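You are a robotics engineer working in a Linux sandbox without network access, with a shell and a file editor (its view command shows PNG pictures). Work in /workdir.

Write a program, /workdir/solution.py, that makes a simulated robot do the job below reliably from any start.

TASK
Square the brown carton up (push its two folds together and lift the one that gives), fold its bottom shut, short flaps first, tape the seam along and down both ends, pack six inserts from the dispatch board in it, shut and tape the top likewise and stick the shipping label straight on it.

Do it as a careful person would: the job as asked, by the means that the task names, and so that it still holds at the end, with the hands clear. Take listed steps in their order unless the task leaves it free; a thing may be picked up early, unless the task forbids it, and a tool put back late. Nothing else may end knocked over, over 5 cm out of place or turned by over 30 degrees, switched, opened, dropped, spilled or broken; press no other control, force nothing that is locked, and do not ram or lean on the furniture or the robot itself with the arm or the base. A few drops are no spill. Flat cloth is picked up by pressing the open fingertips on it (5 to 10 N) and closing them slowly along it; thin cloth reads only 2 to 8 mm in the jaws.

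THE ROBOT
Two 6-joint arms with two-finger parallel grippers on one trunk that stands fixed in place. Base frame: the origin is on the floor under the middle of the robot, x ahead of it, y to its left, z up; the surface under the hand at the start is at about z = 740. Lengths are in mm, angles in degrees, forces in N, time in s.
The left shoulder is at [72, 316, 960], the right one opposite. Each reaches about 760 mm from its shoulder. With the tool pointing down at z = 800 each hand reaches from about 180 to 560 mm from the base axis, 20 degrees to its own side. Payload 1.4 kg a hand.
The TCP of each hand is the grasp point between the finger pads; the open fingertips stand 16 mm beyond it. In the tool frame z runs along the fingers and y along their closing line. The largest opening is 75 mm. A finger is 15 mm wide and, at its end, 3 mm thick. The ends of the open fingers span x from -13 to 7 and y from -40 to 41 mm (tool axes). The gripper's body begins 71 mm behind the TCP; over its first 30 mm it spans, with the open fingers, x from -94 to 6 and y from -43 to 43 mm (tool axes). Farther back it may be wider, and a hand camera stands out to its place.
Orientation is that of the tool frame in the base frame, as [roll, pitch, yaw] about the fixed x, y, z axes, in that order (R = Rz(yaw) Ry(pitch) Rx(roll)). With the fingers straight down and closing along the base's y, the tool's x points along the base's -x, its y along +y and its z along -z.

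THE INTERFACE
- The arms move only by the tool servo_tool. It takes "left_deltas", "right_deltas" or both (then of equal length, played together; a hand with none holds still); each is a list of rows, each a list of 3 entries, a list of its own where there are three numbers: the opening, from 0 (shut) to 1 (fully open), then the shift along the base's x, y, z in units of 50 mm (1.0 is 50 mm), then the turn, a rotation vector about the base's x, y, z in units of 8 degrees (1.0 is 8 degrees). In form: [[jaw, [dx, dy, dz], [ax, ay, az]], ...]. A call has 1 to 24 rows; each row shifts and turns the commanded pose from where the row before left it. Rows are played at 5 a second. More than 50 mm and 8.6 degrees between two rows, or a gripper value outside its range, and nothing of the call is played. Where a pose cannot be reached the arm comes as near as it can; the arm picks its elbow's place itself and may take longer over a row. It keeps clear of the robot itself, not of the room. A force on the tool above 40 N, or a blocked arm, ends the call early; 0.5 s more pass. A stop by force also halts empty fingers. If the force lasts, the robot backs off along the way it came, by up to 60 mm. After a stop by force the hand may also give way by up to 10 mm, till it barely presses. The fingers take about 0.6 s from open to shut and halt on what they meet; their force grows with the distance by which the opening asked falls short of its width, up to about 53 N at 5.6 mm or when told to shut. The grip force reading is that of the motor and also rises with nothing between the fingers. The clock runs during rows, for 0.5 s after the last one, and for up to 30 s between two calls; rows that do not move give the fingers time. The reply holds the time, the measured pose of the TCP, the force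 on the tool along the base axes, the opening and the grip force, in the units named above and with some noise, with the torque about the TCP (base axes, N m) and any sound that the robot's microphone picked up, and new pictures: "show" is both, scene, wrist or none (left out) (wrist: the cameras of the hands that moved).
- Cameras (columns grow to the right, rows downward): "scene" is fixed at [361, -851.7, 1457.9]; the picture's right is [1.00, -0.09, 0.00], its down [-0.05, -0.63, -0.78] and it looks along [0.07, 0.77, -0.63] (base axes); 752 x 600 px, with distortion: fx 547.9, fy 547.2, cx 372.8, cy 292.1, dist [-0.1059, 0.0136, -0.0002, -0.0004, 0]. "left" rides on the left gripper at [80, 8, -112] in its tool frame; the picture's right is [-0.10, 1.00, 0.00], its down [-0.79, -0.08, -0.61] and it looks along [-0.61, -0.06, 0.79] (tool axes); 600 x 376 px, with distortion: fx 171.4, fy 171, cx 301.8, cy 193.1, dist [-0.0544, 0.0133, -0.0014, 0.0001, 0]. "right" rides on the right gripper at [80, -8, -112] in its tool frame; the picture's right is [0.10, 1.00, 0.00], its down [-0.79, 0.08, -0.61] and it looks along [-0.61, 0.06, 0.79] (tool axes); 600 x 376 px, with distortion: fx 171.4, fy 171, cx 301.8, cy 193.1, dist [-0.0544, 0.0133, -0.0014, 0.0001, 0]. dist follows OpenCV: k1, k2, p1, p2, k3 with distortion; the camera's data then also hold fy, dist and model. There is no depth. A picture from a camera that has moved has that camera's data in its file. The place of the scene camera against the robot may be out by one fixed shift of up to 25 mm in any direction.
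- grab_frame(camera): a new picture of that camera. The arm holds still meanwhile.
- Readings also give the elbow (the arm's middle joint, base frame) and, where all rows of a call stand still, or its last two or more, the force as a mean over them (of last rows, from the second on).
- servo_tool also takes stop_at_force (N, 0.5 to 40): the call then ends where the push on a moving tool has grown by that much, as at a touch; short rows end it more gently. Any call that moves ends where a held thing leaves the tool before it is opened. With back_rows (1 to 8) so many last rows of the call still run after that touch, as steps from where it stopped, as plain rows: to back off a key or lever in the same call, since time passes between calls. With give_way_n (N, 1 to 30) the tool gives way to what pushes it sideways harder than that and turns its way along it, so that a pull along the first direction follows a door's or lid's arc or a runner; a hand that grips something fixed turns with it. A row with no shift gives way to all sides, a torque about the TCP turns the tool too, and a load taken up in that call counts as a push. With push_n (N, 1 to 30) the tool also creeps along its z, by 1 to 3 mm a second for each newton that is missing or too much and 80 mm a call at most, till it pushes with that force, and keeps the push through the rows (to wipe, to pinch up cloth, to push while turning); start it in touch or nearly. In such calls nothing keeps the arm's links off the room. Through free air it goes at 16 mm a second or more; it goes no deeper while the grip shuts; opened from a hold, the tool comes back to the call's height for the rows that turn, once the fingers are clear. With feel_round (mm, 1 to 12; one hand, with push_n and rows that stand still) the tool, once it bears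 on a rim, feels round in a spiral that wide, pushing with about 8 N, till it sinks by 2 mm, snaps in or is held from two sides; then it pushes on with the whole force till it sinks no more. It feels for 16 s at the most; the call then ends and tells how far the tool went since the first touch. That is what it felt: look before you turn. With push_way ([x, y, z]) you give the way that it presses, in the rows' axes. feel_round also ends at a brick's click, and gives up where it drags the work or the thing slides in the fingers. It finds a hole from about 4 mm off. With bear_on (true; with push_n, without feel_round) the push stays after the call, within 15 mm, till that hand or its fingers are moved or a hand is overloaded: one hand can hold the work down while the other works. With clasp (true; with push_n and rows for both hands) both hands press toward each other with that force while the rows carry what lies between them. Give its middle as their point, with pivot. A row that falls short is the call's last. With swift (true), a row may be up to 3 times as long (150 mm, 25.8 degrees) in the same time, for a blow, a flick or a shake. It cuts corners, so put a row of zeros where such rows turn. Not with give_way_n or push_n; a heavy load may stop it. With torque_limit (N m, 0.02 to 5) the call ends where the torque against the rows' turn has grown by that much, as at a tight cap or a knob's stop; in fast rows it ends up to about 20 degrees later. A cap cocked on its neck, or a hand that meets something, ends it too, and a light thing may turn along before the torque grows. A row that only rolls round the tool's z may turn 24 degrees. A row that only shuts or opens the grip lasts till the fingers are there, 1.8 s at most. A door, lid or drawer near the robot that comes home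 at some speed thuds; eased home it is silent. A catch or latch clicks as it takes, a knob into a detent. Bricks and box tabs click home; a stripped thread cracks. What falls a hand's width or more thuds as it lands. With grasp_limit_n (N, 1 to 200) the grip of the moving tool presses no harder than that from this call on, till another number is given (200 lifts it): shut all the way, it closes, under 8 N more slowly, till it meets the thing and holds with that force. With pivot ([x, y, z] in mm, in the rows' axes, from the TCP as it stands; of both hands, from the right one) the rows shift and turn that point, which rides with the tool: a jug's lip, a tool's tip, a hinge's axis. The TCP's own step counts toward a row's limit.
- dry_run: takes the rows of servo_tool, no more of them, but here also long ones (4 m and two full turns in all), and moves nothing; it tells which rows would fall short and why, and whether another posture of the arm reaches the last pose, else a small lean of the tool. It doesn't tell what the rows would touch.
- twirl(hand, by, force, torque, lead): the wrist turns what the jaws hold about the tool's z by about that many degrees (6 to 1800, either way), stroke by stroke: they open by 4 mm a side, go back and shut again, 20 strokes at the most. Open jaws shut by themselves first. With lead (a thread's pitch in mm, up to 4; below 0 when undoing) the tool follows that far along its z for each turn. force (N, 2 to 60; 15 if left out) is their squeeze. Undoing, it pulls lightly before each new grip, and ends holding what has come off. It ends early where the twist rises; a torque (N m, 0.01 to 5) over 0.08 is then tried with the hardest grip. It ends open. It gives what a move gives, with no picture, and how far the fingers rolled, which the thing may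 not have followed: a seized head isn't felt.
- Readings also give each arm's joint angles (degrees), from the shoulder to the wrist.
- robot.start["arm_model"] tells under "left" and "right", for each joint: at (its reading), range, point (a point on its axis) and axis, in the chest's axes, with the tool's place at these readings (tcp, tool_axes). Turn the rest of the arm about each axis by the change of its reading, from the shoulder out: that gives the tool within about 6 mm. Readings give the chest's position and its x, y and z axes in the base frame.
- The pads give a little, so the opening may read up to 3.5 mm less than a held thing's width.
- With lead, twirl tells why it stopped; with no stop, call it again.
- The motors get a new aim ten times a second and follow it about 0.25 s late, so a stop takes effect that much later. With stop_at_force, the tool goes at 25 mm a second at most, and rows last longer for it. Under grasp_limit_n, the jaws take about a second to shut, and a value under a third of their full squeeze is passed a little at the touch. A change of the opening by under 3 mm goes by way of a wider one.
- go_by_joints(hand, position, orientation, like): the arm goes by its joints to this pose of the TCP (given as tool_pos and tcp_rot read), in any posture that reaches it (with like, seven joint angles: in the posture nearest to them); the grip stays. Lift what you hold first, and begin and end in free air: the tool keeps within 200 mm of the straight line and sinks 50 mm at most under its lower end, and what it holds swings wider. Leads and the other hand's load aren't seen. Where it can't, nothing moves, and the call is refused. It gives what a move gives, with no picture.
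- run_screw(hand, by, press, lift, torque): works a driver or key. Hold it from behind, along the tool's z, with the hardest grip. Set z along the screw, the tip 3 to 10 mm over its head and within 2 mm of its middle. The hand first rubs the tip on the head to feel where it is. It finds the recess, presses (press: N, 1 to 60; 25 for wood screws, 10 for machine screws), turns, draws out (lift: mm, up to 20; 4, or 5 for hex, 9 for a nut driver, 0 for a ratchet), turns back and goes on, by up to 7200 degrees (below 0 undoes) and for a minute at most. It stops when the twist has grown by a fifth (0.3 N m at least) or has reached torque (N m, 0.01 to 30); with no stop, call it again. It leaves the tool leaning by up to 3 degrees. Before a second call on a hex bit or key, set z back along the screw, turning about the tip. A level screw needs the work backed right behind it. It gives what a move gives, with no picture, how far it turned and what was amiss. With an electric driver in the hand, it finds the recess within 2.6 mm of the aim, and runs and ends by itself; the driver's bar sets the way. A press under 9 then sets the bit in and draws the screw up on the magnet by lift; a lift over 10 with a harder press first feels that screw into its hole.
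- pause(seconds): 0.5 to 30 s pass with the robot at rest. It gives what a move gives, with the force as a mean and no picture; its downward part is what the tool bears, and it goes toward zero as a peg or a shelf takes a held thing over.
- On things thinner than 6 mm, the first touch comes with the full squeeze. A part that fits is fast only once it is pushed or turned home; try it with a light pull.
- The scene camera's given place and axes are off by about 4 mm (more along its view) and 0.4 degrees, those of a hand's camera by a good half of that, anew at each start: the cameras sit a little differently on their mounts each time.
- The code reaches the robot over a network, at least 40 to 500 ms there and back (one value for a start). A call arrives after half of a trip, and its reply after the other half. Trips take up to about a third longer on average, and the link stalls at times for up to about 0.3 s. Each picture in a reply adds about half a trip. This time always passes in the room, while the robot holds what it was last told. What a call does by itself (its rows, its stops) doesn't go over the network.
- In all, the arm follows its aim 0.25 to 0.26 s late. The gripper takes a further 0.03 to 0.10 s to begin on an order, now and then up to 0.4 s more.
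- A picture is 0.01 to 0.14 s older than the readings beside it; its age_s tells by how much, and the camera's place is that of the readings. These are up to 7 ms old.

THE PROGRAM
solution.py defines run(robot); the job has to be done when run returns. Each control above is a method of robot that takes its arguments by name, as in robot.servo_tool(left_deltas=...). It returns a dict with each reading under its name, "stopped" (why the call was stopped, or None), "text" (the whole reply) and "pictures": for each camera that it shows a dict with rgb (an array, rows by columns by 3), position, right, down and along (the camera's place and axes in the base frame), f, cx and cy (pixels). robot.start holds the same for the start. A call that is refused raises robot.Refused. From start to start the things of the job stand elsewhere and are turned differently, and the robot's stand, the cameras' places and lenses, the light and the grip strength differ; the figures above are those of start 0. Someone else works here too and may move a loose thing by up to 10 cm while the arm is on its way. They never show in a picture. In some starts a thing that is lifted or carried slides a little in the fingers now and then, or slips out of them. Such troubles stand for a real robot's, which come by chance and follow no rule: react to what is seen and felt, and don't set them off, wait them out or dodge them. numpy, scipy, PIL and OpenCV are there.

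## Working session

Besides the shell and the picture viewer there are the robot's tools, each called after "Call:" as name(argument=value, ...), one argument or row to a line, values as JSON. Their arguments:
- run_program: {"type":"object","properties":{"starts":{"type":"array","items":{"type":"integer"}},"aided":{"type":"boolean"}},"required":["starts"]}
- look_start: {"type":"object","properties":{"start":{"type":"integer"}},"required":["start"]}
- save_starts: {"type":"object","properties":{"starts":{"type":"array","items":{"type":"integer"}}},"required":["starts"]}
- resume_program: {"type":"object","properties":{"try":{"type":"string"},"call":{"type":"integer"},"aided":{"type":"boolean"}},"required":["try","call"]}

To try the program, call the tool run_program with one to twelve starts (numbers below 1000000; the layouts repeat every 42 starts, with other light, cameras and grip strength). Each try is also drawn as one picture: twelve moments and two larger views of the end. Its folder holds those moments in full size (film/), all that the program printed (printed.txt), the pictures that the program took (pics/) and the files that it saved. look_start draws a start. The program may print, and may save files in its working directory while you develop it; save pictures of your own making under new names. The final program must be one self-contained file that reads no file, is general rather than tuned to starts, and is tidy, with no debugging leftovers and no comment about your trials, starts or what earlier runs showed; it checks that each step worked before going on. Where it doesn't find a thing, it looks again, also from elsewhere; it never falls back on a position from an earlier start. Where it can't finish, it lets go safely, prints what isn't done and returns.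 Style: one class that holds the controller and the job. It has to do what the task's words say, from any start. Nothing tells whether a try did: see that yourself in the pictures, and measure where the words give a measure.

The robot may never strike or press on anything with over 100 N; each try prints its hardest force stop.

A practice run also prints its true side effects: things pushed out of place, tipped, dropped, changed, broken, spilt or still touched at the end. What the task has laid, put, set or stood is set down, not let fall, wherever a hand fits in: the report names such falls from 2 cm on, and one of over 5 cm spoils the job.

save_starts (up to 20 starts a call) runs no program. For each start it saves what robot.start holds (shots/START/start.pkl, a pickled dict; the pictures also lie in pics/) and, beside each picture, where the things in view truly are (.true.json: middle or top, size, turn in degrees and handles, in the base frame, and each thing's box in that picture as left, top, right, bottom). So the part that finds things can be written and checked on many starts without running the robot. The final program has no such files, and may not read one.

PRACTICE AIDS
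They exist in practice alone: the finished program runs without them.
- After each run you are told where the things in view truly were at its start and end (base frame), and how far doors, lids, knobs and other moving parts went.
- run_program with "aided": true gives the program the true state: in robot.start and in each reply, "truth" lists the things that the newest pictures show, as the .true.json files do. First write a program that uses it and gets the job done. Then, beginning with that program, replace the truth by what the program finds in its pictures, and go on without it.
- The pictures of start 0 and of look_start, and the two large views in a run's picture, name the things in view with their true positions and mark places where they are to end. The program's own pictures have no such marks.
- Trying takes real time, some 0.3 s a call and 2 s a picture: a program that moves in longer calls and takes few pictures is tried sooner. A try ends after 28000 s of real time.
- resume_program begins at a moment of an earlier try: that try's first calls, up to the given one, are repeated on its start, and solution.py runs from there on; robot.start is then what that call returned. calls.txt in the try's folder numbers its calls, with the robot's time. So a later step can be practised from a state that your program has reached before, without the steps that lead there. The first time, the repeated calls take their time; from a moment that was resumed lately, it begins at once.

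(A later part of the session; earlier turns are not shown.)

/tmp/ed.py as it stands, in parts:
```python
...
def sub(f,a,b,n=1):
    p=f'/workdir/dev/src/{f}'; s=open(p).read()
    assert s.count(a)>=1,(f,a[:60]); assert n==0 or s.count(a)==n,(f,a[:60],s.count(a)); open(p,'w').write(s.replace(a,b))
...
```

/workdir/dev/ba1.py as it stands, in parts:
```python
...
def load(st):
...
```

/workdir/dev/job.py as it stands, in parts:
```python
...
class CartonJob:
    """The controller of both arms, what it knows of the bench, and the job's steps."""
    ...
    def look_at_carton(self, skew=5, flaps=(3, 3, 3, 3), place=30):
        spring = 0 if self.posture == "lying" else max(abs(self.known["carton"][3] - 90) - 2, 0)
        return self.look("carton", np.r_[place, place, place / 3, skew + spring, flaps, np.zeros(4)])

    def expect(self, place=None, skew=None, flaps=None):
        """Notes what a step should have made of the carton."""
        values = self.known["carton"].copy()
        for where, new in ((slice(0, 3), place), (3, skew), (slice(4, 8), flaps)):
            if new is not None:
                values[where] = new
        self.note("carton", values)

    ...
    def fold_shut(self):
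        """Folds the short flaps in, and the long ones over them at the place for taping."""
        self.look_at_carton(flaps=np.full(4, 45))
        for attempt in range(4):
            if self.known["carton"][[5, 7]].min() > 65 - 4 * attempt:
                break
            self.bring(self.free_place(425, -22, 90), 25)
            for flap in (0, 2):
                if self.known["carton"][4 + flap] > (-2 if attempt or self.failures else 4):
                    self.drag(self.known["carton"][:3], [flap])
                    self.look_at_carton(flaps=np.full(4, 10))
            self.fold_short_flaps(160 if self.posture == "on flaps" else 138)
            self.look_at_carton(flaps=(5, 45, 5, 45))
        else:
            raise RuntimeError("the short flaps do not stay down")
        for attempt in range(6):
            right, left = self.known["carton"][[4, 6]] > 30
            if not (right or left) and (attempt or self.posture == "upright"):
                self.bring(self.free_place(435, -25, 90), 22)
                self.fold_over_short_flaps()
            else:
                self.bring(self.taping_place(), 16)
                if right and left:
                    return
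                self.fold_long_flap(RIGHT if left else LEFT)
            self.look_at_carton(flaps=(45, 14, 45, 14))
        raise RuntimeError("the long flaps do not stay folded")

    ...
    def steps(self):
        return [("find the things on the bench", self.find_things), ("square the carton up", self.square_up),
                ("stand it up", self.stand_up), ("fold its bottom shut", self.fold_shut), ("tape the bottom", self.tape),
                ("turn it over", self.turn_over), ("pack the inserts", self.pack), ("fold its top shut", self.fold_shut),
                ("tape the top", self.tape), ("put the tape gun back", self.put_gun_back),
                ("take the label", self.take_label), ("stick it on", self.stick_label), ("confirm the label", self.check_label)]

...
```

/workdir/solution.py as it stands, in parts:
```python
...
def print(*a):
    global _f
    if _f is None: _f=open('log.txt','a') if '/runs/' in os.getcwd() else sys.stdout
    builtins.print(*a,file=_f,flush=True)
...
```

Call:
run_program(
  starts=[211,216,219,221,229,231,233,235],
  aided=true,
)

```text
start 211: the program ran to its end; ended at 781 s after 410 calls; force stops 0; side effects: none; picture: runs/074_start211/film.png
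truly, at the start (base frame, mm): insert middle [629.0, 220.0, 765.0], turned -101.0 degrees; brown carton inside top [466.0, 28.0, 828.0], turned -92.0 degrees; insert middle [445.0, 341.0, 765.0], turned -101.0 degrees; insert middle [645.0, 300.0, 765.0], turned -103.0 degrees; insert middle [529.0, 240.0, 765.0], turned -100.0 degrees; insert middle [429.0, 261.0, 765.0], turned -104.0 degrees; insert middle [545.0, 320.0, 765.0], turned -102.0 degrees; shipping label middle [532.0, -476.0, 823.0], turned -87.0 degrees; brown carton front bottom flap middle [417.0, 30.0, 742.0], turned to 0.0 degrees (shut 90.0, open 0.0); brown carton back bottom flap middle [410.0, -139.0, 752.0], turned to 0.0 degrees (shut 90.0, open 0.0); brown carton left bottom flap middle [422.0, 65.0, 749.0], turned to 0.0 degrees (shut 90.0, open 0.0); brown carton right bottom flap middle [412.0, -175.0, 745.0], turned to -0.0 degrees (shut 90.0, open 0.0); brown carton back wall middle [504.0, -143.0, 752.0], turned to 178.0 degrees (shut 90.0, open 0.0); brown carton left wall middle [512.0, 62.0, 749.0], turned to 2.0 degrees (shut 90.0, open 0.0); dispatch board middle [533.0, 281.0, 744.0], turned -102.0 degrees; brown carton right wall middle [502.0, -179.0, 745.0], turned to 2.0 degrees (shut 90.0, open 0.0)
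truly, at the end (base frame, mm): brown carton middle [479.0, -11.0, 794.0], turned -93.0 degrees; insert middle [629.0, 220.0, 765.0], turned -101.0 degrees; insert middle [445.0, 341.0, 765.0], turned -101.0 degrees; insert middle [645.0, 300.0, 765.0], turned -103.0 degrees; insert middle [529.0, 240.0, 765.0], turned -100.0 degrees; insert middle [429.0, 261.0, 765.0], turned -104.0 degrees; insert middle [545.0, 320.0, 765.0], turned -102.0 degrees; shipping label middle [532.0, -476.0, 823.0], turned -87.0 degrees; brown carton left top flap middle [397.0, 111.0, 883.0], turned to 0.8 degrees (shut 90.0, open 0.0); brown carton right top flap middle [386.0, -132.0, 883.0], turned to 0.3 degrees (shut 90.0, open 0.0); brown carton back top flap middle [304.0, -10.0, 886.0], turned to -1.3 degrees (shut 90.0, open 0.0); brown carton left wall middle [397.0, 111.0, 793.0], turned to 87.7 degrees (shut 90.0, open 0.0); brown carton right wall middle [387.0, -132.0, 793.0], turned to 87.7 degrees (shut 90.0, open 0.0); brown carton front top flap middle [477.0, -11.0, 887.0], turned to 1.1 degrees (shut 90.0, open 0.0); brown carton back wall middle [305.0, -10.0, 792.0], turned to 92.3 degrees (shut 90.0, open 0.0); brown carton left bottom flap middle [398.0, 68.0, 746.0], turned to 89.8 degrees (shut 90.0, open 0.0)
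truly, parts that move: brown carton front bottom flap turns from 90 (shut) to 0 (open) degrees: 0 at the start, -4.2 to 90.3 on the way, 89.6 at the end; brown carton back bottom flap turns from 90 (shut) to 0 (open) degrees: 0 at the start, -1.5 to 90.3 on the way, 90 at the end; brown carton left bottom flap turns from 90 (shut) to 0 (open) degrees: 0 at the start, 0 to 159.8 on the way, 89.8 at the end; brown carton right bottom flap turns from 90 (shut) to 0 (open) degrees: -0 at the start, -0 to 161.6 on the way, 89.8 at the end; brown carton back wall turns from 90 (shut) to 0 (open) degrees: 178 at the start, 45 to 178 on the way, 92.3 at the end; brown carton left wall turns from 90 (shut) to 0 (open) degrees: 2 at the start, 2 to 135 on the way, 87.7 at the end; brown carton right wall turns from 90 (shut) to 0 (open) degrees: 2 at the start, 2 to 135 on the way, 87.7 at the end; brown carton back top flap turns from 90 (shut) to 0 (open) degrees: 0 at the start, -3.9 to 4.9 on the way, -1.3 at the end

start 216: the program ran to its end; ended at 767 s after 377 calls; force stops 0; side effects: none; picture: runs/074_start216/film.png
truly, at the start (base frame, mm): insert middle [524.0, 230.0, 765.0], turned 83.0 degrees; brown carton inside top [489.0, 3.0, 828.0], turned -122.0 degrees; insert middle [635.0, 300.0, 765.0], turned 81.0 degrees; insert middle [534.0, 311.0, 765.0], turned 85.0 degrees; insert middle [423.0, 241.0, 765.0], turned 82.0 degrees; insert middle [626.0, 218.0, 765.0], turned 84.0 degrees; insert middle [432.0, 323.0, 765.0], turned 84.0 degrees; shipping label middle [579.0, -540.0, 823.0], turned -85.0 degrees; brown carton back bottom flap middle [358.0, -116.0, 752.0], turned to 0.0 degrees (shut 90.0, open 0.0); brown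 carton right bottom flap middle [343.0, -148.0, 745.0], turned to -0.0 degrees (shut 90.0, open 0.0); brown carton back wall middle [438.0, -165.0, 752.0], turned to 178.0 degrees (shut 90.0, open 0.0); brown carton right wall middle [420.0, -195.0, 745.0], turned to 2.0 degrees (shut 90.0, open 0.0); brown carton front bottom flap middle [447.0, 28.0, 742.0], turned to 0.0 degrees (shut 90.0, open 0.0); dispatch board middle [533.0, 270.0, 744.0], turned 83.0 degrees; brown carton left bottom flap middle [469.0, 56.0, 749.0], turned to 0.0 degrees (shut 90.0, open 0.0); brown carton left wall middle [546.0, 9.0, 749.0], turned to 2.0 degrees (shut 90.0, open 0.0)
truly, at the end (base frame, mm): brown carton middle [488.0, -12.0, 793.0], turned -92.0 degrees; insert middle [524.0, 230.0, 765.0], turned 83.0 degrees; insert middle [635.0, 300.0, 765.0], turned 81.0 degrees; insert middle [534.0, 311.0, 765.0], turned 85.0 degrees; insert middle [423.0, 241.0, 765.0], turned 82.0 degrees; insert middle [626.0, 218.0, 765.0], turned 84.0 degrees; insert middle [432.0, 323.0, 765.0], turned 84.0 degrees; shipping label middle [579.0, -540.0, 823.0], turned -85.0 degrees; brown carton left top flap middle [404.0, 109.0, 883.0], turned to 0.9 degrees (shut 90.0, open 0.0); brown carton right top flap middle [397.0, -134.0, 883.0], turned to 0.1 degrees (shut 90.0, open 0.0); brown carton back top flap middle [313.0, -12.0, 886.0], turned to -1.4 degrees (shut 90.0, open 0.0); brown carton left wall middle [405.0, 110.0, 793.0], turned to 87.7 degrees (shut 90.0, open 0.0); brown carton right wall middle [397.0, -134.0, 793.0], turned to 87.7 degrees (shut 90.0, open 0.0); brown carton front top flap middle [487.0, -11.0, 887.0], turned to 1.3 degrees (shut 90.0, open 0.0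); brown carton back wall middle [314.0, -13.0, 792.0], turned to 92.3 degrees (shut 90.0, open 0.0); brown carton left bottom flap middle [405.0, 67.0, 746.0], turned to 89.8 degrees (shut 90.0, open 0.0)
truly, parts that move: brown carton back bottom flap turns from 90 (shut) to 0 (open) degrees: 0 at the start, 0 to 90.3 on the way, 90 at the end; brown carton right bottom flap turns from 90 (shut) to 0 (open) degrees: -0 at the start, -0 to 160.3 on the way, 89.9 at the end; brown carton back wall turns from 90 (shut) to 0 (open) degrees: 178 at the start, 45 to 178 on the way, 92.3 at the end; brown carton right wall turns from 90 (shut) to 0 (open) degrees: 2 at the start, 2 to 135 on the way, 87.7 at the end; brown carton front bottom flap turns from 90 (shut) to 0 (open) degrees: 0 at the start, -2.9 to 90.3 on the way, 89.8 at the end; brown carton left bottom flap turns from 90 (shut) to 0 (open) degrees: 0 at the start, 0 to 160.8 on the way, 89.8 at the end; brown carton left wall turns from 90 (shut) to 0 (open) degrees: 2 at the start, 2 to 135 on the way, 87.7 at the end; brown carton right top flap turns from 90 (shut) to 0 (open) degrees: -0 at the start, -0 to 0.1 on the way, 0.1 at the end

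start 219: the program ran to its end; ended at 739 s after 355 calls; force stops 0; side effects: none; picture: runs/074_start219/film.png
truly, at the start (base frame, mm): brown carton middle [411.0, 61.0, 742.0], turned -85.0 degrees; insert middle [417.0, 281.0, 765.0], turned 82.0 degrees; brown carton inside top [367.0, 57.0, 828.0], turned -85.0 degrees; insert middle [428.0, 362.0, 765.0], turned 84.0 degrees; insert middle [327.0, 376.0, 765.0], turned 83.0 degrees; insert middle [518.0, 266.0, 765.0], turned 83.0 degrees; insert middle [316.0, 295.0, 765.0], turned 81.0 degrees; insert middle [529.0, 347.0, 765.0], turned 80.0 degrees; shipping label middle [448.0, -477.0, 823.0], turned -95.0 degrees; brown carton front bottom flap middle [318.0, 52.0, 742.0], turned to 0.0 degrees (shut 90.0, open 0.0); brown carton left bottom flap middle [319.0, 87.0, 749.0], turned to 0.0 degrees (shut 90.0, open 0.0); brown carton back bottom flap middle [333.0, -117.0, 752.0], turned to 0.0 degrees (shut 90.0, open 0.0); dispatch board middle [426.0, 321.0, 744.0], turned 82.0 degrees; brown carton left wall middle [408.0, 95.0, 749.0], turned to 2.0 degrees (shut 90.0, open 0.0); brown carton back wall middle [426.0, -109.0, 752.0], turned to 178.0 degrees (shut 90.0, open 0.0); brown carton front top flap middle [505.0, 69.0, 742.0], turned to 0.0 degrees (shut 90.0, open 0.0)
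truly, at the end (base frame, mm): brown carton middle [482.0, 5.0, 793.0], turned -92.0 degrees; insert middle [417.0, 281.0, 765.0], turned 82.0 degrees; brown carton inside top [396.0, 8.0, 748.0], turned -92.0 degrees; insert middle [428.0, 362.0, 765.0], turned 84.0 degrees; insert middle [327.0, 376.0, 765.0], turned 83.0 degrees; insert middle [518.0, 266.0, 765.0], turned 83.0 degrees; insert middle [316.0, 295.0, 765.0], turned 81.0 degrees; insert middle [529.0, 347.0, 765.0], turned 80.0 degrees; shipping label middle [448.0, -477.0, 823.0], turned -95.0 degrees; brown carton left top flap middle [400.0, 127.0, 883.0], turned to 0.0 degrees (shut 90.0, open 0.0); brown carton right top flap middle [391.0, -116.0, 883.0], turned to 1.1 degrees (shut 90.0, open 0.0); brown carton back top flap middle [307.0, 5.0, 886.0], turned to -1.4 degrees (shut 90.0, open 0.0); brown carton left wall middle [400.0, 127.0, 793.0], turned to 87.7 degrees (shut 90.0, open 0.0); brown carton right wall middle [391.0, -117.0, 793.0], turned to 87.7 degrees (shut 90.0, open 0.0); brown carton front top flap middle [481.0, 5.0, 887.0], turned to 1.1 degrees (shut 90.0, open 0.0); brown carton back wall middle [309.0, 5.0, 792.0], turned to 92.3 degrees (shut 90.0, open 0.0)
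truly, parts that move: brown carton front bottom flap turns from 90 (shut) to 0 (open) degrees: 0 at the start, -3.7 to 90.3 on the way, 89.8 at the end; brown carton left bottom flap turns from 90 (shut) to 0 (open) degrees: 0 at the start, 0 to 164.1 on the way, 89.8 at the end; brown carton back bottom flap turns from 90 (shut) to 0 (open) degrees: 0 at the start, 0 to 90.3 on the way, 90 at the end; brown carton left wall turns from 90 (shut) to 0 (open) degrees: 2 at the start, 2 to 135 on the way, 87.7 at the end; brown carton back wall turns from 90 (shut) to 0 (open) degrees: 178 at the start, 45 to 178 on the way, 92.3 at the end; brown carton front top flap turns from 90 (shut) to 0 (open) degrees: 0 at the start, -1.3 to 2 on the way, 1.1 at the end; brown carton left top flap turns from 90 (shut) to 0 (open) degrees: 0 at the start, 0 to 0 on the way, 0 at the end; brown carton back top flap turns from 90 (shut) to 0 (open) degrees: 0 at the start, -4 to 4.2 on the way, -1.4 at the end

start 221: the program ran to its end; ended at 861 s after 407 calls; force stops 0; side effects: none; picture: runs/074_start221/film.png
truly, at the start (base frame, mm): insert middle [391.0, 349.0, 765.0], turned 14.0 degrees; brown carton inside top [462.0, 36.0, 828.0], turned -97.0 degrees; insert middle [496.0, 271.0, 765.0], turned 12.0 degrees; insert middle [416.0, 251.0, 765.0], turned 15.0 degrees; insert middle [470.0, 370.0, 765.0], turned 16.0 degrees; insert middle [366.0, 448.0, 765.0], turned 13.0 degrees; insert middle [445.0, 469.0, 765.0], turned 15.0 degrees; shipping label middle [542.0, -486.0, 823.0], turned -85.0 degrees; brown carton back bottom flap middle [393.0, -127.0, 752.0], turned to 0.0 degrees (shut 90.0, open 0.0); brown carton front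 bottom flap middle [414.0, 42.0, 742.0], turned to 0.0 degrees (shut 90.0, open 0.0); brown carton left bottom flap middle [422.0, 76.0, 749.0], turned to 0.0 degrees (shut 90.0, open 0.0); brown carton right bottom flap middle [393.0, -162.0, 745.0], turned to -0.0 degrees (shut 90.0, open 0.0); dispatch board middle [432.0, 356.0, 744.0], turned 14.0 degrees; brown carton back wall middle [486.0, -138.0, 752.0], turned to 178.0 degrees (shut 90.0, open 0.0); brown carton left wall middle [511.0, 65.0, 749.0], turned to 2.0 degrees (shut 90.0, open 0.0); brown carton right wall middle [482.0, -174.0, 745.0], turned to 2.0 degrees (shut 90.0, open 0.0)
truly, at the end (base frame, mm): brown carton middle [488.0, -22.0, 793.0], turned -92.0 degrees; insert middle [391.0, 349.0, 765.0], turned 14.0 degrees; insert middle [496.0, 271.0, 765.0], turned 12.0 degrees; insert middle [416.0, 251.0, 765.0], turned 15.0 degrees; insert middle [470.0, 370.0, 765.0], turned 16.0 degrees; insert middle [366.0, 448.0, 765.0], turned 13.0 degrees; insert middle [445.0, 469.0, 765.0], turned 15.0 degrees; shipping label middle [542.0, -486.0, 823.0], turned -85.0 degrees; brown carton right top flap middle [396.0, -143.0, 883.0], turned to 0.1 degrees (shut 90.0, open 0.0); brown carton left top flap middle [405.0, 100.0, 883.0], turned to 0.5 degrees (shut 90.0, open 0.0); brown carton back top flap middle [313.0, -21.0, 886.0], turned to -1.3 degrees (shut 90.0, open 0.0); brown carton front top flap middle [487.0, -22.0, 887.0], turned to 1.2 degrees (shut 90.0, open 0.0); brown carton right wall middle [396.0, -143.0, 793.0], turned to 87.8 degrees (shut 90.0, open 0.0); brown carton left wall middle [406.0, 100.0, 793.0], turned to 87.8 degrees (shut 90.0, open 0.0); brown carton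 back wall middle [314.0, -21.0, 792.0], turned to 92.2 degrees (shut 90.0, open 0.0); brown carton right bottom flap middle [397.0, -100.0, 746.0], turned to 89.7 degrees (shut 90.0, open 0.0)
truly, parts that move: brown carton back bottom flap turns from 90 (shut) to 0 (open) degrees: 0 at the start, 0 to 90.3 on the way, 90 at the end; brown carton front bottom flap turns from 90 (shut) to 0 (open) degrees: 0 at the start, -2.8 to 90.3 on the way, 89.7 at the end; brown carton left bottom flap turns from 90 (shut) to 0 (open) degrees: 0 at the start, 0 to 158.4 on the way, 89.9 at the end; brown carton right bottom flap turns from 90 (shut) to 0 (open) degrees: -0 at the start, -0 to 159.5 on the way, 89.7 at the end; brown carton back wall turns from 90 (shut) to 0 (open) degrees: 178 at the start, 45 to 178 on the way, 92.2 at the end; brown carton left wall turns from 90 (shut) to 0 (open) degrees: 2 at the start, 2 to 135 on the way, 87.8 at the end; brown carton right wall turns from 90 (shut) to 0 (open) degrees: 2 at the start, 2 to 135 on the way, 87.8 at the end; brown carton back top flap turns from 90 (shut) to 0 (open) degrees: 0 at the start, -4.4 to 7.1 on the way, -1.3 at the end

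start 229: the program ran to its end; ended at 630 s after 302 calls; force stops 0; side effects: none; picture: runs/074_start229/film.png
truly, at the start (base frame, mm): brown carton middle [485.0, -54.0, 742.0], turned -66.0 degrees; insert middle [519.0, 279.0, 765.0], turned 79.0 degrees; brown carton inside top [444.0, -72.0, 828.0], turned -66.0 degrees; insert middle [402.0, 221.0, 765.0], turned 76.0 degrees; insert middle [601.0, 176.0, 765.0], turned 78.0 degrees; insert middle [619.0, 256.0, 765.0], turned 75.0 degrees; insert middle [501.0, 199.0, 765.0], turned 77.0 degrees; insert middle [420.0, 301.0, 765.0], turned 78.0 degrees; shipping label middle [578.0, -588.0, 823.0], turned -92.0 degrees; brown carton left bottom flap middle [388.0, -58.0, 749.0], turned to 0.0 degrees (shut 90.0, open 0.0); brown carton front bottom flap middle [399.0, -92.0, 742.0], turned to 0.0 degrees (shut 90.0, open 0.0); brown carton left wall middle [471.0, -22.0, 749.0], turned to 2.0 degrees (shut 90.0, open 0.0); brown carton back bottom flap middle [468.0, -247.0, 752.0], turned to 0.0 degrees (shut 90.0, open 0.0); brown carton left top flap middle [553.0, 14.0, 749.0], turned to 0.0 degrees (shut 90.0, open 0.0); brown carton front top flap middle [571.0, -16.0, 742.0], turned to 0.0 degrees (shut 90.0, open 0.0); brown carton right bottom flap middle [485.0, -278.0, 745.0], turned to -0.0 degrees (shut 90.0, open 0.0)
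truly, at the end (base frame, mm): brown carton middle [419.0, -87.0, 876.0], turned -24.0 degrees; insert middle [519.0, 279.0, 765.0], turned 79.0 degrees; insert middle [402.0, 221.0, 765.0], turned 76.0 degrees; insert middle [601.0, 176.0, 765.0], turned 78.0 degrees; insert middle [619.0, 256.0, 765.0], turned 75.0 degrees; insert middle [501.0, 199.0, 765.0], turned 77.0 degrees; insert middle [420.0, 301.0, 765.0], turned 78.0 degrees; shipping label middle [578.0, -588.0, 823.0], turned -92.0 degrees; taping board middle [535.0, -516.0, 744.0], turned -92.0 degrees; blue tape gun middle [541.0, -447.0, 777.0], turned 0.0 degrees; dispatch board middle [514.0, 238.0, 744.0], turned 77.0 degrees; label feeder middle [604.0, -589.0, 785.0], turned -92.0 degrees; brown carton left wall middle [346.0, 41.0, 876.0], turned to 87.7 degrees (shut 90.0, open 0.0); brown carton front bottom flap middle [430.0, -62.0, 961.0], turned to 38.9 degrees (shut 90.0, open 0.0)
truly, parts that move: brown carton left bottom flap turns from 90 (shut) to 0 (open) degrees: 0 at the start, 0 to 164.7 on the way, 89.6 at the end; brown carton front bottom flap turns from 90 (shut) to 0 (open) degrees: 0 at the start, -4.5 to 63.6 on the way, 38.9 at the end; brown carton left wall turns from 90 (shut) to 0 (open) degrees: 2 at the start, 2 to 135 on the way, 87.7 at the end; brown carton back bottom flap turns from 90 (shut) to 0 (open) degrees: 0 at the start, 0 to 90.3 on the way, 53.2 at the end; brown carton left top flap turns from 90 (shut) to 0 (open) degrees: 0 at the start, 0 to 1.3 on the way, 0.9 at the end; brown carton front top flap turns from 90 (shut) to 0 (open) degrees: 0 at the start, -2.8 to 3.8 on the way, -0.9 at the end; brown carton right bottom flap turns from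 90 (shut) to 0 (open) degrees: -0 at the start, -0 to 159.8 on the way, 88.9 at the end; brown carton right wall turns from 90 (shut) to 0 (open) degrees: 2 at the start, 2 to 135 on the way, 87.7 at the end

start 231: the program ran to its end; ended at 766 s after 402 calls; force stops 0; side effects: none; picture: runs/074_start231/film.png
truly, at the start (base frame, mm): insert middle [332.0, 259.0, 765.0], turned 91.0 degrees; brown carton inside top [428.0, 14.0, 828.0], turned -116.0 degrees; insert middle [532.0, 349.0, 765.0], turned 90.0 degrees; insert middle [433.0, 263.0, 765.0], turned 92.0 degrees; insert middle [535.0, 267.0, 765.0], turned 93.0 degrees; insert middle [328.0, 341.0, 765.0], turned 93.0 degrees; insert middle [430.0, 345.0, 765.0], turned 94.0 degrees; shipping label middle [495.0, -529.0, 823.0], turned -91.0 degrees; brown carton back bottom flap middle [308.0, -117.0, 752.0], turned to 0.0 degrees (shut 90.0, open 0.0); brown carton right bottom flap middle [296.0, -150.0, 745.0], turned to -0.0 degrees (shut 90.0, open 0.0); dispatch board middle [436.0, 304.0, 744.0], turned 92.0 degrees; brown carton front bottom flap middle [383.0, 36.0, 742.0], turned to 0.0 degrees (shut 90.0, open 0.0); brown carton back wall middle [393.0, -158.0, 752.0], turned to 178.0 degrees (shut 90.0, open 0.0); brown carton left bottom flap middle [402.0, 65.0, 749.0], turned to 0.0 degrees (shut 90.0, open 0.0); brown carton right wall middle [377.0, -190.0, 745.0], turned to 2.0 degrees (shut 90.0, open 0.0); brown carton left wall middle [483.0, 26.0, 749.0], turned to 2.0 degrees (shut 90.0, open 0.0)
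truly, at the end (base frame, mm): brown carton middle [497.0, -13.0, 794.0], turned -93.0 degrees; insert middle [332.0, 259.0, 765.0], turned 91.0 degrees; insert middle [532.0, 349.0, 765.0], turned 90.0 degrees; insert middle [433.0, 263.0, 765.0], turned 92.0 degrees; insert middle [535.0, 267.0, 765.0], turned 93.0 degrees; insert middle [328.0, 341.0, 765.0], turned 93.0 degrees; insert middle [430.0, 345.0, 765.0], turned 94.0 degrees; shipping label middle [495.0, -529.0, 823.0], turned -91.0 degrees; brown carton right top flap middle [403.0, -133.0, 883.0], turned to 0.3 degrees (shut 90.0, open 0.0); brown carton left top flap middle [415.0, 109.0, 883.0], turned to 0.8 degrees (shut 90.0, open 0.0); brown carton back top flap middle [321.0, -10.0, 886.0], turned to -1.4 degrees (shut 90.0, open 0.0); brown carton left wall middle [416.0, 110.0, 793.0], turned to 87.7 degrees (shut 90.0, open 0.0); brown carton right wall middle [403.0, -133.0, 793.0], turned to 87.7 degrees (shut 90.0, open 0.0); brown carton front top flap middle [495.0, -13.0, 887.0], turned to 1.0 degrees (shut 90.0, open 0.0); brown carton back wall middle [323.0, -10.0, 792.0], turned to 92.3 degrees (shut 90.0, open 0.0); brown carton left bottom flap middle [416.0, 67.0, 746.0], turned to 89.8 degrees (shut 90.0, open 0.0)
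truly, parts that move: brown carton back bottom flap turns from 90 (shut) to 0 (open) degrees: 0 at the start, 0 to 90.3 on the way, 90 at the end; brown carton right bottom flap turns from 90 (shut) to 0 (open) degrees: -0 at the start, -0 to 163.9 on the way, 89.8 at the end; brown carton front bottom flap turns from 90 (shut) to 0 (open) degrees: 0 at the start, -3.3 to 90.3 on the way, 89.6 at the end; brown carton back wall turns from 90 (shut) to 0 (open) degrees: 178 at the start, 45 to 178 on the way, 92.3 at the end; brown carton left bottom flap turns from 90 (shut) to 0 (open) degrees: 0 at the start, 0 to 161.1 on the way, 89.8 at the end; brown carton right wall turns from 90 (shut) to 0 (open) degrees: 2 at the start, 2 to 135 on the way, 87.7 at the end; brown carton left wall turns from 90 (shut) to 0 (open) degrees: 2 at the start, 2 to 135 on the way, 87.7 at the end; brown carton right top flap turns from 90 (shut) to 0 (open) degrees: -0 at the start, -0 to 0.3 on the way, 0.3 at the end

start 233: the program ran to its end; ended at 912 s after 494 calls; force stops 0; side effects: none; picture: runs/074_start233/film.png
truly, at the start (base frame, mm): brown carton middle [458.0, -26.0, 742.0], turned -86.0 degrees; insert middle [512.0, 418.0, 765.0], turned 36.0 degrees; brown carton inside top [414.0, -28.0, 828.0], turned -86.0 degrees; insert middle [444.0, 371.0, 765.0], turned 34.0 degrees; insert middle [627.0, 250.0, 765.0], turned 33.0 degrees; insert middle [502.0, 287.0, 765.0], turned 35.0 degrees; insert middle [560.0, 203.0, 765.0], turned 36.0 degrees; insert middle [569.0, 334.0, 765.0], turned 37.0 degrees; shipping label middle [571.0, -538.0, 823.0], turned -86.0 degrees; brown carton front bottom flap middle [364.0,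 -32.0, 742.0], turned to 0.0 degrees (shut 90.0, open 0.0); brown carton left bottom flap middle [366.0, 4.0, 749.0], turned to 0.0 degrees (shut 90.0, open 0.0); brown carton back bottom flap middle [375.0, -201.0, 752.0], turned to 0.0 degrees (shut 90.0, open 0.0); brown carton left wall middle [456.0, 9.0, 749.0], turned to 2.0 degrees (shut 90.0, open 0.0); brown carton back wall middle [469.0, -195.0, 752.0], turned to 178.0 degrees (shut 90.0, open 0.0); brown carton front top flap middle [552.0, -20.0, 742.0], turned to 0.0 degrees (shut 90.0, open 0.0); brown carton left top flap middle [546.0, 15.0, 749.0], turned to 0.0 degrees (shut 90.0, open 0.0)
truly, at the end (base frame, mm): brown carton middle [484.0, 0.0, 793.0], turned -91.0 degrees; insert middle [512.0, 418.0, 765.0], turned 36.0 degrees; brown carton inside top [397.0, 2.0, 748.0], turned -91.0 degrees; insert middle [444.0, 371.0, 765.0], turned 34.0 degrees; insert middle [627.0, 250.0, 765.0], turned 33.0 degrees; insert middle [502.0, 287.0, 765.0], turned 35.0 degrees; insert middle [560.0, 203.0, 765.0], turned 36.0 degrees; insert middle [569.0, 334.0, 765.0], turned 37.0 degrees; shipping label middle [571.0, -538.0, 823.0], turned -86.0 degrees; brown carton left top flap middle [398.0, 120.0, 883.0], turned to 0.8 degrees (shut 90.0, open 0.0); brown carton back top flap middle [308.0, -3.0, 886.0], turned to -1.3 degrees (shut 90.0, open 0.0); brown carton right top flap middle [394.0, -123.0, 883.0], turned to 0.1 degrees (shut 90.0, open 0.0); brown carton left wall middle [399.0, 121.0, 793.0], turned to 87.7 degrees (shut 90.0, open 0.0); brown carton front top flap middle [482.0, 0.0, 887.0], turned to 0.9 degrees (shut 90.0, open 0.0); brown carton back wall middle [310.0, -3.0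, 792.0], turned to 92.3 degrees (shut 90.0, open 0.0); brown carton right wall middle [394.0, -123.0, 793.0], turned to 87.7 degrees (shut 90.0, open 0.0)
truly, parts that move: brown carton front bottom flap turns from 90 (shut) to 0 (open) degrees: 0 at the start, -4.6 to 90.3 on the way, 89.7 at the end; brown carton left bottom flap turns from 90 (shut) to 0 (open) degrees: 0 at the start, 0 to 163 on the way, 89.9 at the end; brown carton back bottom flap turns from 90 (shut) to 0 (open) degrees: 0 at the start, 0 to 90.3 on the way, 90 at the end; brown carton left wall turns from 90 (shut) to 0 (open) degrees: 2 at the start, 2 to 135 on the way, 87.7 at the end; brown carton back wall turns from 90 (shut) to 0 (open) degrees: 178 at the start, 45 to 178 on the way, 92.3 at the end; brown carton front top flap turns from 90 (shut) to 0 (open) degrees: 0 at the start, -2 to 3 on the way, 0.9 at the end; brown carton left top flap turns from 90 (shut) to 0 (open) degrees: 0 at the start, 0 to 2.8 on the way, 0.8 at the end; brown carton right bottom flap turns from 90 (shut) to 0 (open) degrees: -0 at the start, -0 to 159.6 on the way, 90 at the end

start 235: the program ran to its end; ended at 801 s after 423 calls; force stops 0; side effects: none; picture: runs/074_start235/film.png
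truly, at the start (base frame, mm): brown carton middle [422.0, -2.0, 742.0], turned -76.0 degrees; insert middle [541.0, 459.0, 765.0], turned -52.0 degrees; brown carton inside top [379.0, -13.0, 828.0], turned -76.0 degrees; insert middle [383.0, 331.0, 765.0], turned -50.0 degrees; insert middle [462.0, 395.0, 765.0], turned -51.0 degrees; insert middle [434.0, 267.0, 765.0], turned -53.0 degrees; insert middle [514.0, 332.0, 765.0], turned -49.0 degrees; insert middle [593.0, 396.0, 765.0], turned -50.0 degrees; shipping label middle [597.0, -490.0, 823.0], turned -78.0 degrees; brown carton left bottom flap middle [326.0, 10.0, 749.0], turned to 0.0 degrees (shut 90.0, open 0.0); brown carton front bottom flap middle [331.0, -25.0, 742.0], turned to 0.0 degrees (shut 90.0, open 0.0); brown carton left wall middle [414.0, 32.0, 749.0], turned to 2.0 degrees (shut 90.0, open 0.0); brown carton back bottom flap middle [373.0, -190.0, 752.0], turned to 0.0 degrees (shut 90.0, open 0.0); brown carton left top flap middle [501.0, 54.0, 749.0], turned to 0.0 degrees (shut 90.0, open 0.0); brown carton back wall middle [464.0, -167.0, 752.0], turned to 178.0 degrees (shut 90.0, open 0.0); brown carton front top flap middle [513.0, 21.0, 742.0], turned to 0.0 degrees (shut 90.0, open 0.0)
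truly, at the end (base frame, mm): brown carton middle [478.0, -14.0, 793.0], turned -92.0 degrees; insert middle [541.0, 459.0, 765.0], turned -52.0 degrees; insert middle [383.0, 331.0, 765.0], turned -50.0 degrees; insert middle [462.0, 395.0, 765.0], turned -51.0 degrees; insert middle [434.0, 267.0, 765.0], turned -53.0 degrees; insert middle [514.0, 332.0, 765.0], turned -49.0 degrees; insert middle [593.0, 396.0, 765.0], turned -50.0 degrees; shipping label middle [597.0, -490.0, 823.0], turned -78.0 degrees; brown carton left top flap middle [396.0, 108.0, 883.0], turned to 0.9 degrees (shut 90.0, open 0.0); brown carton right top flap middle [386.0, -135.0, 883.0], turned to 0.5 degrees (shut 90.0, open 0.0); brown carton back top flap middle [303.0, -13.0, 886.0], turned to -1.4 degrees (shut 90.0, open 0.0); brown carton left wall middle [396.0, 108.0, 793.0], turned to 87.7 degrees (shut 90.0, open 0.0); brown carton right wall middle [386.0, -135.0, 793.0], turned to 87.7 degrees (shut 90.0, open 0.0); brown carton back wall middle [304.0, -13.0, 792.0], turned to 92.3 degrees (shut 90.0, open 0.0); brown carton front top flap middle [477.0, -14.0, 887.0], turned to 1.2 degrees (shut 90.0, open 0.0); brown carton left bottom flap middle [396.0, 65.0, 746.0], turned to 89.8 degrees (shut 90.0, open 0.0)
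truly, parts that move: brown carton left bottom flap turns from 90 (shut) to 0 (open) degrees: 0 at the start, 0 to 160.9 on the way, 89.8 at the end; brown carton front bottom flap turns from 90 (shut) to 0 (open) degrees: 0 at the start, -3.6 to 90.3 on the way, 89.8 at the end; brown carton left wall turns from 90 (shut) to 0 (open) degrees: 2 at the start, 2 to 135 on the way, 87.7 at the end; brown carton back bottom flap turns from 90 (shut) to 0 (open) degrees: 0 at the start, -1.4 to 90.3 on the way, 90 at the end; brown carton left top flap turns from 90 (shut) to 0 (open) degrees: 0 at the start, 0 to 1.5 on the way, 0.9 at the end; brown carton back wall turns from 90 (shut) to 0 (open) degrees: 178 at the start, 45 to 178 on the way, 92.3 at the end; brown carton front top flap turns from 90 (shut) to 0 (open) degrees: 0 at the start, -0.8 to 2.6 on the way, 1.2 at the end; brown carton back top flap turns from 90 (shut) to 0 (open) degrees: 0 at the start, -3.8 to 4.9 on the way, -1.4 at the end
```

```bash
cd /workdir; for s in 211 216 219 221 229 231 233 235; do echo "$s: $(grep -h '   rips\|FAIL\|Not done\|   roll \[-\?6' runs/074_start$s/log.txt | tr -s ' ' | cut -c1-150| tr '\n' ';')"; done; grep -n "checkpoint" runs/074_start211/log.txt; sed -n '/checkpoint s03/,$p' runs/074_start229/log.txt | cut -c1-250 | tail -70
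```

```text
211:  roll [6. 0. 0.] 2; roll [-6. -0. -0.] 4; rips [2. 4.]; roll [6. 0. 0.] 3; rips [5. 4.];
216:  roll [6. 0. 0.] 3; roll [-6. -0. -0.] 5; rips [3. 5.];
219:  roll [6. 0. 0.] 3; roll [-6. -0. -0.] 3; rips [3. 3.];
221:  roll [6. 0. 0.] 3; roll [-6. -0. -0.] 5; rips [3. 5.];
229: FAIL fold its bottom shut fold_shut:1419>fold_long_flap:1333>track:495 the hand cannot follow its way;FAIL fold its bottom shut fold_shut:1419>fold_long_flap:1333>track:491>move:2080>move:470 the arm was stopped: stopped in row 3 (right hand): the arm ;FAIL fold its bottom shut fold_shut:1401>bring:1387>tumble:1245>choose:642 there is no reach or room to clasp the carton;FAIL fold its bottom shut fold_shut:1401>bring:1387>tumble:1245>choose:642 there is no reach or room to clasp the carton;FAIL fold its bottom shut fold_shut:1401>bring:1387>tumble:1245>choose:642 there is no reach or room to clasp the carton;Not done fold its bottom shut;
231:  roll [6. 0. 0.] 3; roll [-6. -0. -0.] 1; rips [3. 1.]; roll [-6. -0. -0.] 4; rips [3. 5.];
233:  roll [6. 0. 0.] 2; roll [-6. -0. -0.] 1; rips [2. 1.]; roll [6. 0. 0.] 2; roll [-6. -0. -0.] 4; rips [4. 5.];
235:  roll [6. 0. 0.] 3; roll [-6. -0. -0.] 2; rips [3. 2.]; roll [-6. -0. -0.] 2; rips [3. 4.];
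1:== checkpoint s00 call 0 t 0.0 real 0
17:== checkpoint s01 call 56 t 119.3 real 271
38:== checkpoint s02 call 107 t 258.0 real 529
45:== checkpoint s03 call 123 t 295.4 real 603
69:== checkpoint s04 call 218 t 456.8 real 926
141:== checkpoint s05 call 356 t 671.6 real 1484
152:== checkpoint s06 call 384 t 737.2 real 1614
153:== checkpoint s07 call 384 t 737.2 real 1614
159:== checkpoint s08 call 410 t 780.5 real 1699
== checkpoint s03 call 122 t 302.8 real 597
   look carton [434.  -35.4  88.7  88.9   1.1   0.4  -0.3  -2.7   0.    0.    0.    0. ] 0.47
      true [432.7 -33.7 876.   88.6] lW=88 rW=88 tilt 90
   choose fold a short flap [88.] 1.04
   choose fold a short flap [88.] 1.02
   look carton [432.6 -40.6  89.7  88.6   1.4  94.1  -0.5  92.6   0.    0.    0.    0. ] 0.48
      true [433.3 -37.2 876.   89.3] bW=92 lB=93 lW=88 rB=93 rW=88 tilt 90
   choose drag 1 [  0.  35.  50. 180.] 1.05
   look carton [452.  -36.  154.7  86.2  -4.2  89.3  -1.8  90.    0.    0.    0.    0. ] 0.45
      true [ 449.8  -35.7  876.  -207.7] bW=92 lB=91 lW=88 rB=91 tilt 90
   choose fold a long flap [58. 35.] 1.03
   choose fold a long flap [58. 55.] 1.03
FAIL fold its bottom shut fold_shut:1419>fold_long_flap:1333>track:495 the hand cannot follow its way
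[178] at t=394 | l p[507.1   8.4 950.5] e[0. 0. 0.] F[-1.1 -3.6 -5.9] o0 | r p[ 415.7 -127.7  902.7] e[0. 0. 0.] F[-2.8  0.8  2. ] o0
      true [ 455.2  -50.   876.  -210. ] bB=35 bW=92 fT=4 lB=90 lW=88 rB=89 tilt 90
Trying to fold its bottom shut: the hand cannot follow its way.
   look carton [453.5 -40.6 153.7  86.1  -5.2  87.3  21.5  87.3   0.    0.    0.    0. ] 0.47
      true [ 451.8  -38.6  876.  -209.2] bB=18 bW=92 lB=90 lW=88 rB=89 tilt 90
   choose fold a long flap [32. 55.] 1.0
   choose fold a long flap [58. 55.] 1.03
   look carton [449.2 -55.5 150.8  87.7  -2.9  81.2  47.4  80.5   0.    0.    0.    0. ] 0.51
      true [448.8 -54.2 876.  151.1] bB=46 bW=92 fT=2 lB=90 lW=88 rB=89 rW=88 tilt 90
   choose drag 1 [  0.  35.  50. 180.] 1.04
   look carton [447.3 -27.3 161.4  87.5  -3.3  86.6  46.5  89.    0.    0.    0.    0. ] 0.48
      true [442.6 -28.9 876.  161.3] bB=45 bW=92 lB=89 lW=88 rB=89 rW=88 tilt 90
   choose drag 1 [  0.  35.  50. 180.] 1.04
   look carton [448.6 -35.7 155.9  87.6  -1.6  86.4  46.2  85.4   0.    0.    0.    0. ] 0.46
      true [ 444.3  -36.8  876.  -206.6] bB=45 bW=92 fT=2 lB=89 lW=88 rB=89 tilt 90
   choose hold the flap [35. 42. 12.] 1.02
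   look carton [446.2 -37.2 155.9  87.6  -3.3  85.9  43.5  86.2   0.    0.    0.    0. ] 0.56
      true [444.3 -36.3 876.  155.3] bB=45 bW=92 fT=2 lB=89 lW=88 rB=89 rW=88 tilt 90
   choose fold a long flap [58. 55.] 1.04
    [266] lag ('r', [107, 21], array([ 38.,  -1., 137., -16.,  92., -40.]), array([-0.,  4.,  3., 14.,  0.,  2.]), 1)
  [266] ! ['stopped in row 1 (right hand): the arm was blocked (hand on something outside); the commanded pose is now the measured one']
    [267] lag ('l', [103, 20], array([18., 38., 82., 54., 42., 94.]), array([ 0.,  5.,  4.,  1., 17.,  0.]), 3) ('r', [103, 20], array([ 38.,  -1., 137., -15.,  93., -41.]), array([-0.,  4.,  3., 13., -1.,  2.]), 3)
  [267] ! ['stopped in row 3 (right hand): the arm was blocked (hand on something outside); the commanded pose is now the measured one']
    [268] lag ('l', [103, 20], array([18., 38., 82., 54., 42., 94.]), array([ 0.,  5.,  4.,  1., 17.,  0.]), 3) ('r', [105, 21], array([ 38.,   0., 136., -16.,  94., -41.]), array([-0.,  3.,  3., 14., -2.,  3.]), 3)
  [268] ! ['stopped in row 3 (right hand): the arm was blocked; the commanded pose is now the measured one']
FAIL fold its bottom shut fold_shut:1419>fold_long_flap:1333>track:491>move:2080>move:470 the arm was stopped: stopped in row 3 (right hand): the arm was blocked; the commanded pose is now the measured one
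[268] at t=554 | l p[437.2  17.4 931.7] e[0. 0. 0.] F[0. 0. 0.] o0 | r p[427.1 -43.9 943.7] e[0. 0. 0.] F[0. 0. 0.] o0
      true [461.4  -4.8 874.  156.9] bB=90 bT=17 bW=92 fB=63 fT=-2 lB=90 lW=88 rB=90 rW=88 tilt 91
Trying to fold its bottom shut: the arm was stopped: stopped in row 3 (right hand): the arm was blocked; the commanded pose is now the measured one.
   look carton [467.5  -7.2 155.   84.1  40.6  94.5  54.3  85.3   0.    0.    0.    0. ] 0.4
   look wide carton None [462.9  -0.5 157.4  84.8  39.3  83.2  55.4  46.1   0.    0.    0.    0. ] 0.46
      true [ 461.7    2.2  876.  -204.6] bB=53 bW=92 fB=39 lB=90 lW=88 rB=89 tilt 90
   choose clasp the carton [ 15.  40.   0. -30.] -1.47
FAIL fold its bottom shut fold_shut:1401>bring:1387>tumble:1245>choose:642 there is no reach or room to clasp the carton
[279] at t=580 | l p[ 390.3  124.7 1032.5] e[-1.6 -1.7  8.6] F[0. 0. 0.] o0 | r p[ 362.9 -163.3 1030.5] e[ 4.9  3.  15.1] F[0. 0. 0.] o0
      true [ 461.7    2.2  876.  -204.6] bB=53 bW=92 fB=39 lB=90 lW=88 rB=89 tilt 90
Trying to fold its bottom shut: there is no reach or room to clasp the carton.
   look carton [463.6   0.1 157.9  84.4  39.3  87.6  54.6  43.3   0.    0.    0.    0. ] 0.48
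      true [461.7   2.2 876.  157.5] bB=53 bW=92 fB=39 lB=90 lW=88 rB=89 rW=88 tilt 90
   choose clasp the carton [ 15.  40.   0. -30.] -1.46
FAIL fold its bottom shut fold_shut:1401>bring:1387>tumble:1245>choose:642 there is no reach or room to clasp the carton
[288] at t=600 | l p[ 377.3  133.2 1038.6] e[-0.3 -2.3  9.1] F[0. 0. 0.] o0 | r p[ 392.4 -139.5 1030.7] e[10.6  2.9 13.9] F[0. 0. 0.] o0
      true [461.7   2.2 876.  157.5] bB=53 bW=92 fB=39 lB=90 lW=88 rB=89 rW=88 tilt 90
Trying to fold its bottom shut: there is no reach or room to clasp the carton.
   look carton [462.8   0.6 157.7  83.6  38.6  69.3  56.   27.4   0.    0.    0.    0. ] 0.45
      true [ 461.7    2.2  876.  -204.6] bB=53 bW=92 fB=39 lB=90 lW=88 rB=89 tilt 90
   choose clasp the carton [ 15.  40.   0. -30.] -1.47
FAIL fold its bottom shut fold_shut:1401>bring:1387>tumble:1245>choose:642 there is no reach or room to clasp the carton
[297] at t=618 | l p[ 357.9  111.  1039.7] e[1.7 0.5 9.3] F[0. 0. 0.] o0 | r p[ 358.4 -125.6 1036.5] e[ 6.2  2.7 13.7] F[0. 0. 0.] o0
      true [ 461.7    2.2  876.  -204.6] bB=53 bW=92 fB=39 lB=90 lW=88 rB=89 tilt 90
Trying to fold its bottom shut: there is no reach or room to clasp the carton.
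Not done fold its bottom shut
```

```bash
cd /workdir; python3 /tmp/walls.py 074 211 216 219 221 231 233 235
```

```text
(no output)
```

View /tmp/m.png

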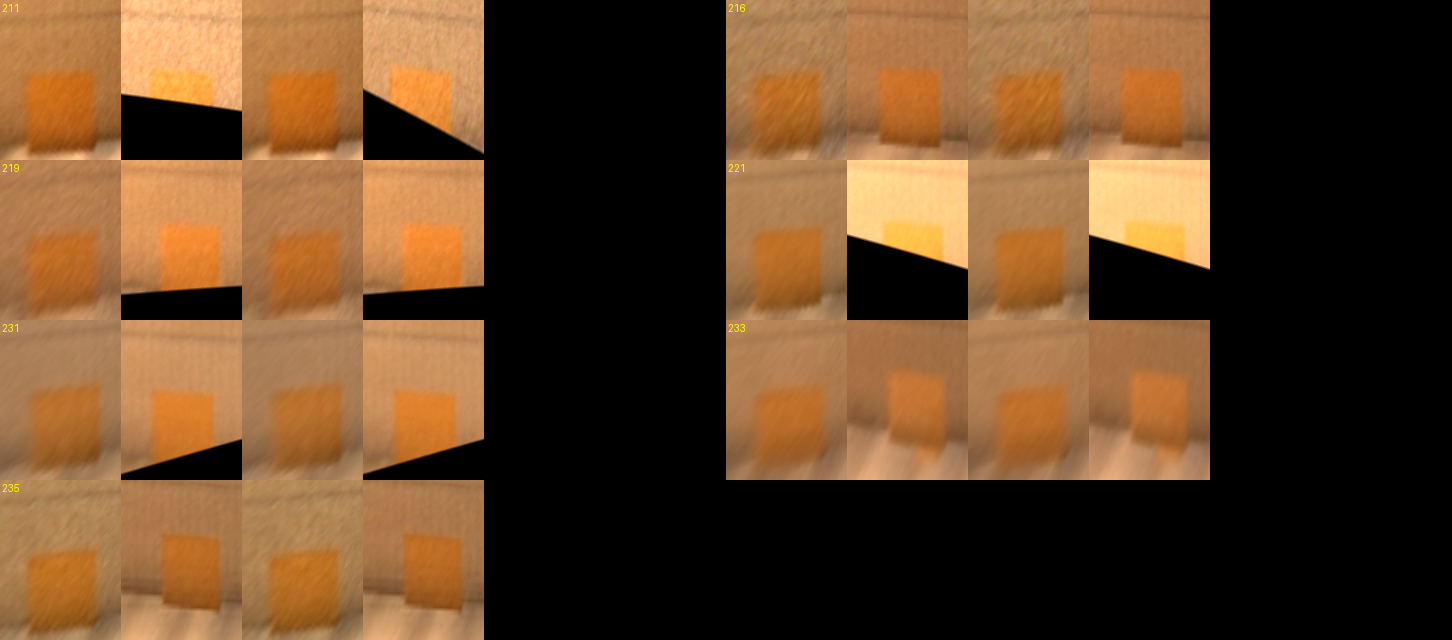

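```bash
cd /workdir; cat > /tmp/e3.py <<'EOF'
import sys; sys.path.insert(0,'/tmp')
from ed import *
sub('55_fold.py','''        self.look_at_carton(flaps=np.full(4, 45))
        for attempt in range(4):
''','''        self.look_at_carton(flaps=np.full(4, 45))
        if self.failures and self.known["carton"][[4, 6]].min() > 30:  # the long flaps already hide the short ones
            self.expect(flaps=self.known["carton"][4:8] * [1, 0, 1, 0] + [0, 85, 0, 85])
        for attempt in range(4):
''')
EOF
python3 /tmp/e3.py; bash dev/build; grep -v '# DEBUG' dev/job.py > solution.py; python3 -m py_compile solution.py; python3 dev/names.py solution.py; grep -n "print(\|open(\|pickle\|truth" solution.py; cp solution.py dev/solution_075.py
cat > /tmp/t.py <<'EOF'
import sys,pickle; sys.path.insert(0,'/workdir')
import solution
class R: start=pickle.load(open('/workdir/shots/0/start.pkl','rb')); Refused=KeyError
print(len(solution.CartonJob(R()).steps()))
EOF
python3 /tmp/t.py; timeout 60 python3 dev/all.py "c.run()" -0.3 0 26 | cut -c1-300
```

```text
unused local frame in carton_parts
unused local long_wall in carton_parts
unused local short_wall in carton_parts
unused local shoulder in balls
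unused local elbow in balls
unused local crook in balls
unused local end in balls
unused local centres in room
unused local radii in room
unused local frames in rate
unused local twins in search
unused local target in find_fallen
unused local target in look
unused local points in gap
unused local squeeze in tumble
unused local rows in tumble
unused local i in genexpr
unused local i in genexpr
unused local balls in rating
unused local rating in take_insert
unused local length in take_insert
unused globals ['run']
undefined attrs set()
unused methods ['__init__', 'run'] unused attrs set()
1933:                print(f"Trying to {what}: {trouble}.")
1947:            print("Done:", steps.pop(0)[0])
1949:            print("Not done:", ", ".join(what for what, _ in steps))
13
{}
```

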